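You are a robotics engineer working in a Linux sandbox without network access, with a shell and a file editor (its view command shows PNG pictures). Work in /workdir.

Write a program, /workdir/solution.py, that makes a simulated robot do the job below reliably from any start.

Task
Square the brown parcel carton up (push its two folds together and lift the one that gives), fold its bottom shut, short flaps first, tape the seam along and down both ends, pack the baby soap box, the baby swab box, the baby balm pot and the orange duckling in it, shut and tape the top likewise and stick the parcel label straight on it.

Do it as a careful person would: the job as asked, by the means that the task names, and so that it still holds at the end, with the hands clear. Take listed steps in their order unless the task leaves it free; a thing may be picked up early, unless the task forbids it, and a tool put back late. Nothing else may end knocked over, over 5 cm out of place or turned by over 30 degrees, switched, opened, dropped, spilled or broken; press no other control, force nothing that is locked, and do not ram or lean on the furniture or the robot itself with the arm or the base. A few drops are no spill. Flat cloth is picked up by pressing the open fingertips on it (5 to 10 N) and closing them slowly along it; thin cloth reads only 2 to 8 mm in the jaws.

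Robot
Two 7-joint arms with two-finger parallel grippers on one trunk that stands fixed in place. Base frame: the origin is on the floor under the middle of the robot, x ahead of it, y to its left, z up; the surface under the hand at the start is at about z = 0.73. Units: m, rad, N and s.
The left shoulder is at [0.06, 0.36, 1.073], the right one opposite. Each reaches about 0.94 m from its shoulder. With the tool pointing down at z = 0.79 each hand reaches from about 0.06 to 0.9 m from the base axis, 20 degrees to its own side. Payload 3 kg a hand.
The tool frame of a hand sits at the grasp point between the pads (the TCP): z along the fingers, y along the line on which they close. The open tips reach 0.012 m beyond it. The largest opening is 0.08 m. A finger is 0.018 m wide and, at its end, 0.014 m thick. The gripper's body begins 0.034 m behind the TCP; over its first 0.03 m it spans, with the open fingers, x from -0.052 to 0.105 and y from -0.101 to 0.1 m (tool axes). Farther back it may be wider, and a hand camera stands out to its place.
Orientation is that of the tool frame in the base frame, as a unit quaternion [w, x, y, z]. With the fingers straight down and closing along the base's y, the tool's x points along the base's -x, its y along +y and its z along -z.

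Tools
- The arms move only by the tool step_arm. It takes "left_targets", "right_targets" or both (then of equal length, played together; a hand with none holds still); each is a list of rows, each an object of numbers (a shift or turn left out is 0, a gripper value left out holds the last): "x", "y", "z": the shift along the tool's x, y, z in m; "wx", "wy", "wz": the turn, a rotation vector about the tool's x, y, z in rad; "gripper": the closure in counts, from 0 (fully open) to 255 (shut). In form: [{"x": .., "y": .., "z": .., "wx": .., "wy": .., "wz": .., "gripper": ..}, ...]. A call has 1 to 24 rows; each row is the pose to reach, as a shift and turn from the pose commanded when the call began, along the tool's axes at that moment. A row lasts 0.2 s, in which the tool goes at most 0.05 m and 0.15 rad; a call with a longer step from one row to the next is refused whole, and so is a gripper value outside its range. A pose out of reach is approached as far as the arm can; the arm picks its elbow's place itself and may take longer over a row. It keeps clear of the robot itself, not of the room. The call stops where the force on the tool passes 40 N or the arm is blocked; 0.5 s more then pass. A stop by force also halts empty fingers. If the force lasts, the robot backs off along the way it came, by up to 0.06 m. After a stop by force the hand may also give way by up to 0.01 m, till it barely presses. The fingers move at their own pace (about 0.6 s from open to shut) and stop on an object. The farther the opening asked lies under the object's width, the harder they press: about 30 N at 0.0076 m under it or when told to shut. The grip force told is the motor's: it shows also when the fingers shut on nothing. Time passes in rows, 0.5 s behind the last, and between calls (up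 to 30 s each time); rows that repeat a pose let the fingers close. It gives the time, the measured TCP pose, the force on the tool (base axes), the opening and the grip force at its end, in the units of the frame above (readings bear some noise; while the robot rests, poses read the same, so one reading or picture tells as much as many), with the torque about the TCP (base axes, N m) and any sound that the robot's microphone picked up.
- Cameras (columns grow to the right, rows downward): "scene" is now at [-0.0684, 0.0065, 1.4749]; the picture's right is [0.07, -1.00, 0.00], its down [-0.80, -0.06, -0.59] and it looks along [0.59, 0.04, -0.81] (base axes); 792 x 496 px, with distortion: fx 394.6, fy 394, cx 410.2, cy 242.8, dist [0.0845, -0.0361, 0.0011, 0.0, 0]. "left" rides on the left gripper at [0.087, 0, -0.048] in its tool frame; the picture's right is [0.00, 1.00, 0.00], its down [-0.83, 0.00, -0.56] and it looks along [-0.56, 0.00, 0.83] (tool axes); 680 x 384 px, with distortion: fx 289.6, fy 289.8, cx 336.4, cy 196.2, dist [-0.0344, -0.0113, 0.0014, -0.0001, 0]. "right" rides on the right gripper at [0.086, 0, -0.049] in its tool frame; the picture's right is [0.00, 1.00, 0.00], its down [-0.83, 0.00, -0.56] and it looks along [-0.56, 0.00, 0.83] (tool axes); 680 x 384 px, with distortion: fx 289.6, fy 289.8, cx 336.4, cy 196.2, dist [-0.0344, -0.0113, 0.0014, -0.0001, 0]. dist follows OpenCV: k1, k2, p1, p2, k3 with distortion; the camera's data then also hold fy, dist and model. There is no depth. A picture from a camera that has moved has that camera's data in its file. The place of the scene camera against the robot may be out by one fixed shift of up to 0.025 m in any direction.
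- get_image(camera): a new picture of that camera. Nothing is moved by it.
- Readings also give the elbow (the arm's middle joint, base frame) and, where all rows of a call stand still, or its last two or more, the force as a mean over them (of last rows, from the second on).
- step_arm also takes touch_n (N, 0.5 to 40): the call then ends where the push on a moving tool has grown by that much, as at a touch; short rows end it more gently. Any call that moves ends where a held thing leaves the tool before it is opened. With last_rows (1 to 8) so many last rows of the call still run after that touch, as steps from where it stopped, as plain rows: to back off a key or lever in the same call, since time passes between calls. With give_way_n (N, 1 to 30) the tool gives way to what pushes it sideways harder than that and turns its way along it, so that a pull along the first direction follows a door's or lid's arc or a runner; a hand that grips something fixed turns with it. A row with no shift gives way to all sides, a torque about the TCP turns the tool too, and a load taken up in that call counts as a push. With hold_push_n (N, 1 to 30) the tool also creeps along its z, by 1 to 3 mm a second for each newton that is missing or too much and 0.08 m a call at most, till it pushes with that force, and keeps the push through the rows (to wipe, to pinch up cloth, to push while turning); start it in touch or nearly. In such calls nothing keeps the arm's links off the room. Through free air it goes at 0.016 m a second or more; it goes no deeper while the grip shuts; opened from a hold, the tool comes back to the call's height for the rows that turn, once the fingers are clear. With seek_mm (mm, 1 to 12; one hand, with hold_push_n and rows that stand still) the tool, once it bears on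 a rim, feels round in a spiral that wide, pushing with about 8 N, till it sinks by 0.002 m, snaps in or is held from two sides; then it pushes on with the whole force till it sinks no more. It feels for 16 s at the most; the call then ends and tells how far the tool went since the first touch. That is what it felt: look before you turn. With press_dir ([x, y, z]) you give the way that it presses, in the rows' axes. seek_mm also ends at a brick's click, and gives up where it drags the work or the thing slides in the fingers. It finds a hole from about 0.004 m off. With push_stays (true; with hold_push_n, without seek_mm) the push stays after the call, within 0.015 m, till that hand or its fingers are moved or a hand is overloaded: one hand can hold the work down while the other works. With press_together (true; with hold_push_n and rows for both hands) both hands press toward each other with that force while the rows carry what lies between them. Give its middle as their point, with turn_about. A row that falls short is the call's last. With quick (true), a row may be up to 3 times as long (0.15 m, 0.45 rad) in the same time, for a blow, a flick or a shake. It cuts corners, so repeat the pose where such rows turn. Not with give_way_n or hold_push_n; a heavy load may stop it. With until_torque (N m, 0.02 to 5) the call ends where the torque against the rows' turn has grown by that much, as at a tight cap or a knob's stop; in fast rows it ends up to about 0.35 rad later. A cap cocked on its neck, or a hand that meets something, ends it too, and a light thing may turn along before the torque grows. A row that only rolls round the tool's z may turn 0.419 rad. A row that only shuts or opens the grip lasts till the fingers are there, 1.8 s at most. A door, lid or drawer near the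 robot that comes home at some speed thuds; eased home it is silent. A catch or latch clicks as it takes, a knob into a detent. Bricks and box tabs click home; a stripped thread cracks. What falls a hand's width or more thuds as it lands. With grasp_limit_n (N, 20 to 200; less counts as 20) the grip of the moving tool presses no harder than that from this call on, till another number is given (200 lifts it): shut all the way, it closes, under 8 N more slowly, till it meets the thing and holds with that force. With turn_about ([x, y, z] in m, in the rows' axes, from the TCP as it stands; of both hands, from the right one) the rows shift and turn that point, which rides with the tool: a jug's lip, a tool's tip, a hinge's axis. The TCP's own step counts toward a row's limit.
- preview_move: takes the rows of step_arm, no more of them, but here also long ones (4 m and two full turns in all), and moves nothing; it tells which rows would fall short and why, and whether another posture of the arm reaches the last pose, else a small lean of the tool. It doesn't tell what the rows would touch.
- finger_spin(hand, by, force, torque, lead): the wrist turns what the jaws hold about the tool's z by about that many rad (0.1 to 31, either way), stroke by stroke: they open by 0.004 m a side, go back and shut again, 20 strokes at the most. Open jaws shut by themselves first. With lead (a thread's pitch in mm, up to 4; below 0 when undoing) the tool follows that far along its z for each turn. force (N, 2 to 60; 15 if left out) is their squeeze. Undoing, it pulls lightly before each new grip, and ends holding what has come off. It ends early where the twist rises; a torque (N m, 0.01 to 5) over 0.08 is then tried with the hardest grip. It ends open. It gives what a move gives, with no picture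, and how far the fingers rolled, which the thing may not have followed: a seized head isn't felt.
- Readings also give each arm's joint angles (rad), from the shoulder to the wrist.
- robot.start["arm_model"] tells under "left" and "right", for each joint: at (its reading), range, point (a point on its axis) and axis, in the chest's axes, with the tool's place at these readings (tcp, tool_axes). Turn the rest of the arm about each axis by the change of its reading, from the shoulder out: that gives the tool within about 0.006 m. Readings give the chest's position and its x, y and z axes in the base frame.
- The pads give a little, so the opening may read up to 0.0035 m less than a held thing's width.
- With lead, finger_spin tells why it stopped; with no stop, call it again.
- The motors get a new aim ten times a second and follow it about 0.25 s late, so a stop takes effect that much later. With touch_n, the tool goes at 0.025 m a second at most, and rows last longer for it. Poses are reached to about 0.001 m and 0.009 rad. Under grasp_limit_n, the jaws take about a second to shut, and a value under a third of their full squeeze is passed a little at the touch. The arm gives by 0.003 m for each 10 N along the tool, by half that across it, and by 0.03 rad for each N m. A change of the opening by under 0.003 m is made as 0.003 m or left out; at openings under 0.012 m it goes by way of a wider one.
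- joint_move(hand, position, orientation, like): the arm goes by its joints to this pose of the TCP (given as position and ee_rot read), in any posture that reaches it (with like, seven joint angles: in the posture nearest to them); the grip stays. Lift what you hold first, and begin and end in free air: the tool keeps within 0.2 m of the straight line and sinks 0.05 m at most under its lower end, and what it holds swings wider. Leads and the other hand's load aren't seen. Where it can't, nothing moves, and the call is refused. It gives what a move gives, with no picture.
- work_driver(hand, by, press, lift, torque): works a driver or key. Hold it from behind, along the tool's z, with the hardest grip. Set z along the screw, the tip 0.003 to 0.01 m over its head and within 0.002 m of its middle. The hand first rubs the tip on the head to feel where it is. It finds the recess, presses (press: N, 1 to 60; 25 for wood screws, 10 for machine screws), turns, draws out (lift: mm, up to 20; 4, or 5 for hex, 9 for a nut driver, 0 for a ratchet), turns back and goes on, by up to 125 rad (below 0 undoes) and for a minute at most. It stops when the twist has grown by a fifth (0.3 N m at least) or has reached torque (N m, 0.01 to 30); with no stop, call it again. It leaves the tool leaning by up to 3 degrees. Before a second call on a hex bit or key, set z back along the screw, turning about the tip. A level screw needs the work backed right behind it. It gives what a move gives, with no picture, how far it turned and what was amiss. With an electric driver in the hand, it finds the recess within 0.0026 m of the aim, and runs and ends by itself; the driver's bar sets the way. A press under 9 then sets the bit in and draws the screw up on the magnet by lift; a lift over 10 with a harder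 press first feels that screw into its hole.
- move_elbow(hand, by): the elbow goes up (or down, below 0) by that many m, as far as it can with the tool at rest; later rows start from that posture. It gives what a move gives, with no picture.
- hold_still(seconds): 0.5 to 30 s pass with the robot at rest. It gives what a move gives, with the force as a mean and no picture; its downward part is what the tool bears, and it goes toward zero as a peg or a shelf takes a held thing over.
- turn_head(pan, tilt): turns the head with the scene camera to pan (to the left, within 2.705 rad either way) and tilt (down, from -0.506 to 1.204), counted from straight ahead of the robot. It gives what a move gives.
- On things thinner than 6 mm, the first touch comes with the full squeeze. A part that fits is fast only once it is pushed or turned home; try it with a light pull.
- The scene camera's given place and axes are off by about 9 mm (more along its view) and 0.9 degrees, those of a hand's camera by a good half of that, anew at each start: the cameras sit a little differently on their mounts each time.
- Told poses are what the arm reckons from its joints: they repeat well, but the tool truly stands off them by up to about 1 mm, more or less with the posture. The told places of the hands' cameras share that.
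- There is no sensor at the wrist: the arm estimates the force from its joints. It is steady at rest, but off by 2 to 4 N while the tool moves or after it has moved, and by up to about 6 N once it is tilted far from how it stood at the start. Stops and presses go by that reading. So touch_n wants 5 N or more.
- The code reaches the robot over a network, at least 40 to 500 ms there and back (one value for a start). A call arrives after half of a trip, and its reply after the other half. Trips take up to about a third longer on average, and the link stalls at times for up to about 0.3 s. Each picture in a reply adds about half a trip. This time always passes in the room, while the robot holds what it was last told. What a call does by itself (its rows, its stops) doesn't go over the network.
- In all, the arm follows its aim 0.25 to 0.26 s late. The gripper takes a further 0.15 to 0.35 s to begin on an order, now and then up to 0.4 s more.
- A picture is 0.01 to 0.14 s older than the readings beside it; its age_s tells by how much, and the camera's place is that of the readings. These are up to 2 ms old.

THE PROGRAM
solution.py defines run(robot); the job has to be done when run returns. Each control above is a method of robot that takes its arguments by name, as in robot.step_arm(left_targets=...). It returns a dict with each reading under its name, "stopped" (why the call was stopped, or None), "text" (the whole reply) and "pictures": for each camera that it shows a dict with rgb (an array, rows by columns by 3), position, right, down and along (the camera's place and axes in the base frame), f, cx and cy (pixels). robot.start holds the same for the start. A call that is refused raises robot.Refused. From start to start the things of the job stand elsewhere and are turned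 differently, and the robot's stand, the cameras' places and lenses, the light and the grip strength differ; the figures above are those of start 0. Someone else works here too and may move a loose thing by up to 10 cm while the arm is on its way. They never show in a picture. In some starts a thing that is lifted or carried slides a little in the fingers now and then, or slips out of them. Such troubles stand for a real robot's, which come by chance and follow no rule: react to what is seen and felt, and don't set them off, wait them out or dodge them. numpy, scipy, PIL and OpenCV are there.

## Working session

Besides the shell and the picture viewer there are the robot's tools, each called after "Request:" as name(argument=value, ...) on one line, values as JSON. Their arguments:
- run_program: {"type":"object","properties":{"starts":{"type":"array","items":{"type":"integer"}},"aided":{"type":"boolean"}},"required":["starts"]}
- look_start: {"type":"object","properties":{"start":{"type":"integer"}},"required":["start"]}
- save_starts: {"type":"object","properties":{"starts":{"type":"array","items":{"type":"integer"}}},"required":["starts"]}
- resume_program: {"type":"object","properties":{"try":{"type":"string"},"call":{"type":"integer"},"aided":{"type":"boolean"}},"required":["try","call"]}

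Start 0 reads:
time_s: 0.0
left_position: [0.5264, 0.3909, 0.9829]
left_ee_rot: [0.0, -0.001, 1.0, 0.0]
left_wrist_force: [-0.1, -0.1, 0.0]
left_wrist_torque: [0.01, 0.0, 0.0]
left_opening: 0.0799
left_grip_force: 0.0
left_joint angles: [-0.073, -0.115, 0.007, 2.452, 0.002, 0.805, -0.065]
left_elbow: [0.1049, 0.3631, 1.396]
right_position: [0.4799, -0.0728, 1.0306]
right_ee_rot: [0.0, -0.001, 1.0, -0.001]
right_wrist_force: [-0.1, 0.0, -0.1]
right_wrist_torque: [0.01, -0.01, 0.01]
right_opening: 0.0799
right_grip_force: 0.0
right_joint angles: [0.518, -0.07, 0.082, 2.262, 0.005, 0.949, 0.595]
right_elbow: [0.109, -0.3239, 1.394]
chest position: [-0.0001, -0.0, 1.0729]
chest axes: [[1.0, 0.0004, 0.0], [-0.0004, 1.0, 0.0], [0.0, 0.0, 1.0]]
head pan, tilt: [0.068, 0.937]
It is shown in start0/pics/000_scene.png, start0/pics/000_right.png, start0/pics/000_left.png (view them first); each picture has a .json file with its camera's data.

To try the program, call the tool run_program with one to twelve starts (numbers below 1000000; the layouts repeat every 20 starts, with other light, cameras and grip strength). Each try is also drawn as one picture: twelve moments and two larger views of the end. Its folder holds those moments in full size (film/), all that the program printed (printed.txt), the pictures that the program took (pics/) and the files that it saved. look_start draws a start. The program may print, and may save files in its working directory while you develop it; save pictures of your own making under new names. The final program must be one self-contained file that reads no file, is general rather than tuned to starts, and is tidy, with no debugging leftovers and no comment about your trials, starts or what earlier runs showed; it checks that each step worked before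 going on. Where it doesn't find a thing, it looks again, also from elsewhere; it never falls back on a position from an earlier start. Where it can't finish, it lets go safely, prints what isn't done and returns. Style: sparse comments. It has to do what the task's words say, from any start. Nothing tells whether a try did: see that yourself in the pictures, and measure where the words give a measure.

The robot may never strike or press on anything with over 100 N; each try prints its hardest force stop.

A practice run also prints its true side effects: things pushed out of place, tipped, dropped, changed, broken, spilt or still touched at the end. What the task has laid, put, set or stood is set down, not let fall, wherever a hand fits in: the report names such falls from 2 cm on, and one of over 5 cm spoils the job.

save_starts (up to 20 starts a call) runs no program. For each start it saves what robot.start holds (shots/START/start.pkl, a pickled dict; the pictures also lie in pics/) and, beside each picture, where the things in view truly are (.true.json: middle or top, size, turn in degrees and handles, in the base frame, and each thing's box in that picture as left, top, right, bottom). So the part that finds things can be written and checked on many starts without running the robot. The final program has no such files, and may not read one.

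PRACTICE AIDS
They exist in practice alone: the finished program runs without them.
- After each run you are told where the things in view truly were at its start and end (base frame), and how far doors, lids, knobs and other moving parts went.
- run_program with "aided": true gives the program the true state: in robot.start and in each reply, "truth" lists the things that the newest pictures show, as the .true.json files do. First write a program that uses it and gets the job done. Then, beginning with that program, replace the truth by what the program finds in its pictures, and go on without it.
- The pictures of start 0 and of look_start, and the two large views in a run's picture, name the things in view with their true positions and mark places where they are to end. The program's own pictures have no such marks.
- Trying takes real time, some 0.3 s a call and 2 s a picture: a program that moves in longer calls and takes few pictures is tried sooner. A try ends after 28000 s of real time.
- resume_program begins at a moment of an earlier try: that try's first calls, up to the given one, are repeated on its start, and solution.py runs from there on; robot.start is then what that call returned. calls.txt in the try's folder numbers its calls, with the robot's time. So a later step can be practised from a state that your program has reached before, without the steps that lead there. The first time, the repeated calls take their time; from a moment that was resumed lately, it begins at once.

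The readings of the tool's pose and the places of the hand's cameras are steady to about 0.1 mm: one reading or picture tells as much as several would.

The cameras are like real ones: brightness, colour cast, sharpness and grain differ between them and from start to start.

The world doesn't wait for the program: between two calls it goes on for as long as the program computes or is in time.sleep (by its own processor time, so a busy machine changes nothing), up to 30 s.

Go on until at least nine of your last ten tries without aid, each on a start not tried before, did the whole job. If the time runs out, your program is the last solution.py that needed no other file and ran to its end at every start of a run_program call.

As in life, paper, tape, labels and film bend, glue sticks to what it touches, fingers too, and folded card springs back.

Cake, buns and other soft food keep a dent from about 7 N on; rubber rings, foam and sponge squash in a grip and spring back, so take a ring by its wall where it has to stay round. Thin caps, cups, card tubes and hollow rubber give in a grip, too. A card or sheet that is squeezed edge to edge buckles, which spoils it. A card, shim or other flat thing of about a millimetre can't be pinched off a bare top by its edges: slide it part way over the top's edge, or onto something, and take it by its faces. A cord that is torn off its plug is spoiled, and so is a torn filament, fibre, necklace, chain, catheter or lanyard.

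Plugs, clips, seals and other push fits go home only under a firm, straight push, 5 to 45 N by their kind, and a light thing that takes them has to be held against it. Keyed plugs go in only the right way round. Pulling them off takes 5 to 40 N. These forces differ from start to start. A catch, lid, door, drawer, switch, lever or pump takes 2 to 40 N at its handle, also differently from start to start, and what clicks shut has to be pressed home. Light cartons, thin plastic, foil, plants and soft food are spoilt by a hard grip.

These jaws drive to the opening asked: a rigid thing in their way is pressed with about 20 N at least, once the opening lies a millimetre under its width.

```bash
cd /workdir; ls -laR . | head -50; cat start0/pics/*.json; nproc; free -g; python3 -c "import cv2, scipy, numpy; print(cv2.__version__, scipy.__version__, numpy.__version__)"
```

```text
.:
total 16
drwxr-xr-x  4 agent agent 4096 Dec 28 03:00 .
drwxr-xr-x 22 root  root  4096 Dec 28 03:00 ..
drwxr-xr-x  2 agent agent 4096 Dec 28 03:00 pics
drwxr-xr-x  3 agent agent 4096 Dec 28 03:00 start0

./pics:
total 8
drwxr-xr-x 2 agent agent 4096 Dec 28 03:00 .
drwxr-xr-x 4 agent agent 4096 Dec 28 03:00 ..

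./start0:
total 12
drwxr-xr-x 3 agent agent 4096 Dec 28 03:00 .
drwxr-xr-x 4 agent agent 4096 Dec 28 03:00 ..
drwxr-xr-x 2 agent agent 4096 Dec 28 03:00 pics

./start0/pics:
total 1284
drwxr-xr-x 2 agent agent   4096 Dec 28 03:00 .
drwxr-xr-x 3 agent agent   4096 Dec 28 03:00 ..
-rw-r--r-- 1 agent agent    273 Jan  1  1970 000_left.json
-rw-r--r-- 1 agent agent 367207 Jan  1  1970 000_left.png
-rw-r--r-- 1 agent agent    278 Jan  1  1970 000_right.json
-rw-r--r-- 1 agent agent 359697 Jan  1  1970 000_right.png
-rw-r--r-- 1 agent agent    274 Jan  1  1970 000_scene.json
-rw-r--r-- 1 agent agent 561193 Jan  1  1970 000_scene.png
{"position": [0.4394, 0.3905, 1.0313], "right": [-0.001, 1.0, -0.0031], "down": [0.8265, 0.0025, 0.563], "along": [0.563, -0.002, -0.8265], "f": 289.6, "cx": 336.4, "cy": 196.2, "fy": 289.8, "dist": [-0.0344, -0.0113, 0.0014, -0.0001, 0], "model": "radial", "age_s": 0.018}{"position": [0.3944, -0.0731, 1.0798], "right": [-0.0003, 1.0, -0.0035], "down": [0.8263, 0.0022, 0.5632], "along": [0.5632, -0.0027, -0.8263], "f": 289.6, "cx": 336.4, "cy": 196.2, "fy": 289.8, "dist": [-0.0344, -0.0113, 0.0014, -0.0001, 0], "model": "radial", "age_s": 0.045}{"position": [-0.0684, 0.0065, 1.4749], "right": [0.0685, -0.9976, 0.0], "down": [-0.8039, -0.0552, -0.5922], "along": [0.5908, 0.0406, -0.8058], "f": 394.6, "cx": 410.2, "cy": 242.8, "fy": 394.0, "dist": [0.0845, -0.0361, 0.0011, 0.0, 0], "model": "radial", "age_s": 0.035}2
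               total        used        free      shared  buff/cache   available
Mem:               3           0           3           0           0           3
Swap:              0           0           0
4.12.0 1.16.1 2.3.5
```

View /workdir/start0/pics/000_scene.png

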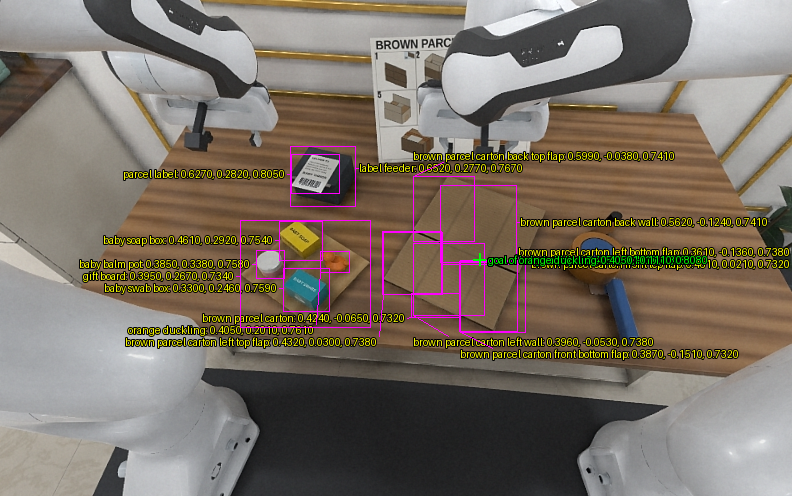

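View /workdir/start0/pics/000_right.png

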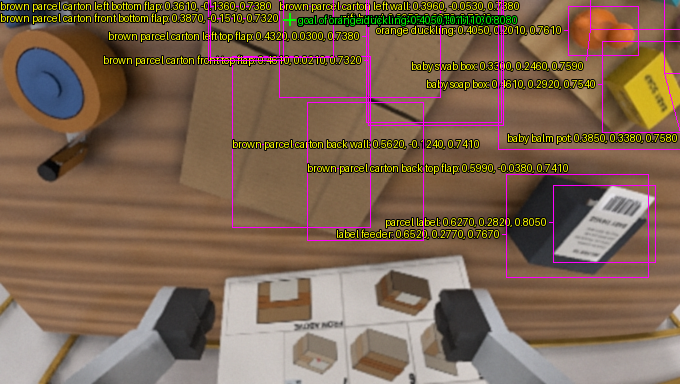

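View /workdir/start0/pics/000_left.png

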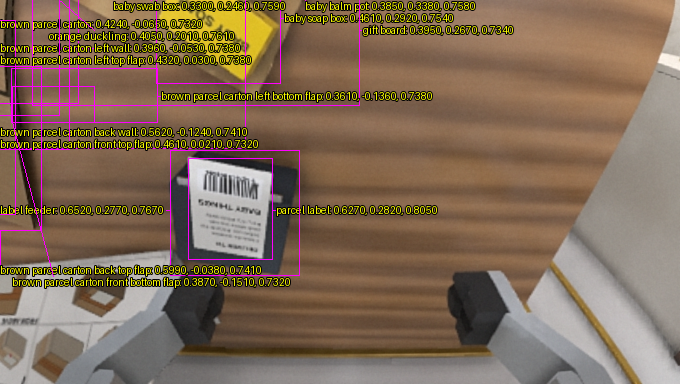

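Request:
save_starts(starts=[0,1,2,3,4,5,6,7,8,9,10,11,12,13,14,15,16,17,18,19])

```text
shots/0: start.pkl, pics/000_scene.true.json, pics/000_right.true.json, pics/000_left.true.json
shots/1: start.pkl, pics/000_scene.true.json, pics/000_right.true.json, pics/000_left.true.json
shots/2: start.pkl, pics/000_scene.true.json, pics/000_right.true.json, pics/000_left.true.json
shots/3: start.pkl, pics/000_scene.true.json, pics/000_right.true.json, pics/000_left.true.json
shots/4: start.pkl, pics/000_scene.true.json, pics/000_right.true.json, pics/000_left.true.json
shots/5: start.pkl, pics/000_scene.true.json, pics/000_right.true.json, pics/000_left.true.json
shots/6: start.pkl, pics/000_scene.true.json, pics/000_right.true.json, pics/000_left.true.json
shots/7: start.pkl, pics/000_scene.true.json, pics/000_right.true.json, pics/000_left.true.json
shots/8: start.pkl, pics/000_scene.true.json, pics/000_right.true.json, pics/000_left.true.json
shots/9: start.pkl, pics/000_scene.true.json, pics/000_right.true.json, pics/000_left.true.json
shots/10: start.pkl, pics/000_scene.true.json, pics/000_right.true.json, pics/000_left.true.json
shots/11: start.pkl, pics/000_scene.true.json, pics/000_right.true.json, pics/000_left.true.json
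shots/12: start.pkl, pics/000_scene.true.json, pics/000_right.true.json, pics/000_left.true.json
shots/13: start.pkl, pics/000_scene.true.json, pics/000_right.true.json, pics/000_left.true.json
shots/14: start.pkl, pics/000_scene.true.json, pics/000_right.true.json, pics/000_left.true.json
shots/15: start.pkl, pics/000_scene.true.json, pics/000_right.true.json, pics/000_left.true.json
shots/16: start.pkl, pics/000_scene.true.json, pics/000_right.true.json, pics/000_left.true.json
shots/17: start.pkl, pics/000_scene.true.json, pics/000_right.true.json, pics/000_left.true.json
shots/18: start.pkl, pics/000_scene.true.json, pics/000_right.true.json, pics/000_left.true.json
shots/19: start.pkl, pics/000_scene.true.json, pics/000_right.true.json, pics/000_left.true.json
```

```bash
cd /workdir; ls shots/0 shots/0/pics; cat shots/0/pics/000_scene.true.json; echo; python3 -c "
import pickle
s=pickle.load(open('shots/0/start.pkl','rb'))
for k,v in s.items():
    if k=='pictures':
        print(k,{c:{kk:(vv if kk!='rgb' else vv.shape) for kk,vv in p.items()} for c,p in v.items()})
    else: print(k,':',v)
"
```

```text
shots/0:
pics
start.pkl

shots/0/pics:
000_left.json
000_left.png
000_left.true.json
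000_right.json
000_right.png
000_right.true.json
000_scene.json
000_scene.png
000_scene.true.json
{"time_s": 0.0, "things": [{"name": "brown parcel carton", "centre": [0.424, -0.065, 0.732], "size": [0.21, 0.111, 0.004], "yaw": -23.0, "tilt": 0, "foot_top_z": [0.73, 0.733], "box": [411, 293, 460, 317]}, {"name": "baby soap box", "centre": [0.461, 0.292, 0.754], "size": [0.08, 0.052, 0.032], "yaw": -127.0, "tilt": 0, "foot_top_z": [0.738, 0.77], "box": [279, 221, 322, 260]}, {"name": "brown parcel carton inside", "top": [0.405, -0.111, 0.808], "size": [0.198, 0.138], "yaw": -23.0}, {"name": "baby swab box", "centre": [0.33, 0.246, 0.759], "size": [0.074, 0.048, 0.042], "yaw": -117.0, "tilt": 0, "foot_top_z": [0.738, 0.78], "box": [283, 268, 329, 311]}, {"name": "baby balm pot", "centre": [0.385, 0.338, 0.758], "size": [0.051, 0.051, 0.04], "yaw": 149.0, "tilt": 0, "foot_top_z": [0.738, 0.778], "box": [256, 250, 284, 278]}, {"name": "orange duckling", "centre": [0.405, 0.201, 0.761], "size": [0.051, 0.04, 0.047], "yaw": 79.0, "tilt": 0, "foot_top_z": [0.738, 0.785], "box": [320, 251, 349, 272]}, {"name": "parcel label", "centre": [0.627, 0.282, 0.805], "size": [0.076, 0.114, 0.0], "yaw": -103.0, "tilt": 0, "foot_top_z": [0.804, 0.806], "box": [291, 154, 339, 193]}, {"name": "label feeder", "centre": [0.652, 0.277, 0.767], "size": [0.12, 0.118, 0.075], "yaw": -103.0, "tilt": 0, "foot_top_z": [0.73, 0.805], "box": [290, 146, 355, 206]}, {"name": "brown parcel carton left wall", "centre": [0.396, -0.053, 0.738], "moves": "turns", "axis": [-0.39, -0.92, 0.0], "pivot": [0.465, -0.083, 0.739], "now": 2.0, "shut_open": [90.0, 0.0], "box": [413, 243, 484, 315]}, {"name": "brown parcel carton back wall", "centre": [0.562, -0.124, 0.741], "moves": "turns", "axis": [-0.39, -0.92, 0.0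], "pivot": [0.658, -0.165, 0.739], "now": 178.0, "shut_open": [90.0, 0.0], "box": [440, 185, 516, 262]}, {"name": "gift board", "centre": [0.395, 0.267, 0.734], "size": [0.19, 0.21, 0.008], "yaw": 149.0, "tilt": 0, "foot_top_z": [0.73, 0.738], "box": [240, 220, 370, 327]}, {"name": "brown parcel carton left top flap", "centre": [0.432, 0.03, 0.738], "handles": [[0.443, 0.057, 0.738]], "moves": "turns", "axis": [-0.92, 0.39, -0.03], "pivot": [0.417, -0.006, 0.738], "now": 0.0, "shut_open": [90.0, 0.0], "box": [383, 232, 442, 294]}, {"name": "brown parcel carton front top flap", "centre": [0.461, 0.021, 0.732], "handles": [[0.473, 0.049, 0.732]], "moves": "turns", "axis": [0.92, -0.39, 0.0], "pivot": [0.446, -0.014, 0.732], "now": 0.0, "shut_open": [90.0, 0.0], "box": [382, 231, 441, 294]}, {"name": "brown parcel carton back top flap", "centre": [0.599, -0.038, 0.741], "handles": [[0.61, -0.01, 0.741]], "moves": "turns", "axis": [-0.92, 0.39, 0.0], "pivot": [0.584, -0.073, 0.741], "now": 0.0, "shut_open": [90.0, 0.0], "box": [413, 176, 474, 241]}, {"name": "brown parcel carton left bottom flap", "centre": [0.361, -0.136, 0.738], "handles": [[0.371, -0.173, 0.739]], "moves": "turns", "axis": [0.92, -0.39, 0.03], "pivot": [0.376, -0.101, 0.738], "now": 0.0, "shut_open": [90.0, 0.0], "box": [459, 261, 517, 331]}, {"name": "brown parcel carton front bottom flap", "centre": [0.387, -0.151, 0.732], "handles": [[0.344, -0.165, 0.732]], "moves": "turns", "axis": [-0.92, 0.39, 0.0], "pivot": [0.402, -0.116, 0.732], "now": 0.0, "shut_open": [90.0, 0.0], "box": [460, 260, 525, 332]}]}
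stopped : None
text : time_s: 0.0
left_position: [0.5264, 0.3909, 0.9829]
left_ee_rot: [0.0, -0.001, 1.0, 0.0]
left_wrist_force: [-0.1, -0.1, 0.0]
left_wrist_torque: [0.01, 0.0, 0.0]
left_opening: 0.0799
left_grip_force: 0.0
left_joint angles: [-0.073, -0.115, 0.007, 2.452, 0.002, 0.805, -0.065]
left_elbow: [0.1049, 0.3631, 1.396]
right_position: [0.4799, -0.0728, 1.0306]
right_ee_rot: [0.0, -0.001, 1.0, -0.001]
right_wrist_force: [-0.1, 0.0, -0.1]
right_wrist_torque: [0.01, -0.01, 0.01]
right_opening: 0.0799
right_grip_force: 0.0
right_joint angles: [0.518, -0.07, 0.082, 2.262, 0.005, 0.949, 0.595]
right_elbow: [0.109, -0.3239, 1.394]
chest position: [-0.0001, -0.0, 1.0729]
chest axes: [[1.0, 0.0004, 0.0], [-0.0004, 1.0, 0.0], [0.0, 0.0, 1.0]]
head pan, tilt: [0.068, 0.937]
time_s : 0.0
left_position : [0.5264, 0.3909, 0.9829]
left_ee_rot : [0.0, -0.001, 1.0, 0.0]
left_wrist_force : [-0.1, -0.1, 0.0]
left_wrist_torque : [0.01, 0.0, 0.0]
left_opening : 0.0799
left_grip_force : 0.0
left_joint angles : [-0.073, -0.115, 0.007, 2.452, 0.002, 0.805, -0.065]
left_elbow : [0.1049, 0.3631, 1.396]
right_position : [0.4799, -0.0728, 1.0306]
right_ee_rot : [0.0, -0.001, 1.0, -0.001]
right_wrist_force : [-0.1, 0.0, -0.1]
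right_wrist_torque : [0.01, -0.01, 0.01]
right_opening : 0.0799
right_grip_force : 0.0
right_joint angles : [0.518, -0.07, 0.082, 2.262, 0.005, 0.949, 0.595]
right_elbow : [0.109, -0.3239, 1.394]
chest position : [-0.0001, -0.0, 1.0729]
chest axes : [[1.0, 0.0004, 0.0], [-0.0004, 1.0, 0.0], [0.0, 0.0, 1.0]]
head pan, tilt : [0.068, 0.937]
pictures {'scene': {'position': array([-0.0684,  0.0065,  1.4749]), 'right': array([ 0.0685, -0.9976,  0.    ]), 'down': array([-0.8039, -0.0552, -0.5922]), 'along': array([ 0.5908,  0.0406, -0.8058]), 'f': 394.6, 'cx': 410.2, 'cy': 242.8, 'fy': 394.0, 'dist': array([ 0.0845, -0.0361,  0.0011,  0.    ,  0.    ]), 'model': 'radial', 'age_s': 0.035, 'rgb': (496, 792, 3)}, 'right': {'position': array([ 0.3944, -0.0731,  1.0798]), 'right': array([-3.0e-04,  1.0e+00, -3.5e-03]), 'down': array([0.8263, 0.0022, 0.5632]), 'along': array([ 0.5632, -0.0027, -0.8263]), 'f': 289.6, 'cx': 336.4, 'cy': 196.2, 'fy': 289.8, 'dist': array([-0.0344, -0.0113,  0.0014, -0.0001,  0.    ]), 'model': 'radial', 'age_s': 0.045, 'rgb': (384, 680, 3)}, 'left': {'position': array([0.4394, 0.3905, 1.0313]), 'right': array([-0.001 ,  1.    , -0.0031]), 'down': array([0.8265, 0.0025, 0.563 ]), 'along': array([ 0.563 , -0.002 , -0.8265]), 'f': 289.6, 'cx': 336.4, 'cy': 196.2, 'fy': 289.8, 'dist': array([-0.0344, -0.0113,  0.0014, -0.0001,  0.    ]), 'model': 'radial', 'age_s': 0.018, 'rgb': (384, 680, 3)}}
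arm_model : {'left': {'at': [-0.07313, -0.11519, 0.0075, 2.45166, 0.00157, 0.80512, -0.0651], 'range': [[-2.86234, 2.86234], [-1.72788, 1.72788], [-2.86234, 2.86234], [0.10472, 3.03687], [-2.86234, 2.86234], [-0.57596, 3.12414], [-3.64774, 2.07694]], 'point': [[0.06, 0.36, 0.0], [0.06, 0.36, 0.0], [0.0238, 0.3573, 0.3139], [0.1055, 0.3627, 0.3234], [0.4388, 0.3848, 0.1167], [0.4388, 0.3848, 0.1167], [0.5266, 0.3906, 0.0098]], 'axis': [[0.0, 0.0, -1.0], [-0.073, 0.9973, 0.0], [0.1147, 0.0084, -0.9934], [-0.0656, 0.9978, 0.0009], [-0.7193, -0.0479, 0.693], [-0.0667, 0.9978, -0.0003], [-0.0001, 0.0003, 1.0]], 'slides': [False, False, False, False, False, False, False], 'tcp': [0.5267, 0.3906, -0.0902], 'tool_axes': [[-1.0, -0.0016, -0.0001], [-0.0016, 1.0, -0.0003], [0.0001, -0.0003, -1.0]]}, 'right': {'at': [0.51766, -0.06964, 0.08133, 2.26125, 0.00593, 0.95016, 0.59446], 'range': [[-2.86234, 2.86234], [-1.72788, 1.72788], [-2.86234, 2.86234], [0.10472, 3.03687], [-2.86234, 2.86234], [-0.57596, 3.12414], [-3.64774, 2.07694]], 'point': [[0.06, -0.36, 0.0], [0.06, -0.36, 0.0], [0.0409, -0.3709, 0.3152], [0.1089, -0.3245, 0.321], [0.407, -0.1221, 0.1646], [0.407, -0.1221, 0.1646], [0.4798, -0.0728, 0.0576]], 'axis': [[0.0, 0.0, 1.0], [-0.4949, 0.869, 0.0], [-0.0604, -0.0344, 0.9976], [-0.5637, 0.826, -0.0057], [0.6736, 0.4557, -0.5819], [-0.5609, 0.8279, -0.0009], [0.0002, -0.0009, -1.0]], 'slides': [False, False, False, False, False, False, False], 'tcp': [0.4799, -0.0729, -0.0424], 'tool_axes': [[-1.0, -0.0009, -0.0002], [-0.0009, 1.0, -0.0009], [0.0002, -0.0009, -1.0]]}}
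```

```bash
cd /workdir; python3 -c "
import cv2,numpy as np
ims=[cv2.imread(f'shots/{i}/pics/000_scene.png') for i in range(20)]
print([im.shape for im in ims])
for k in range(0,20,4):
    g=np.vstack([np.hstack(ims[k:k+2]),np.hstack(ims[k+2:k+4])])
    cv2.imwrite(f'/tmp/m{k}.png',g)
"
```

```text
[(496, 792, 3), (496, 792, 3), (496, 792, 3), (496, 792, 3), (496, 792, 3), (496, 792, 3), (496, 792, 3), (496, 792, 3), (496, 792, 3), (496, 792, 3), (496, 792, 3), (496, 792, 3), (496, 792, 3), (496, 792, 3), (496, 792, 3), (496, 792, 3), (496, 792, 3), (496, 792, 3), (496, 792, 3), (496, 792, 3)]
```

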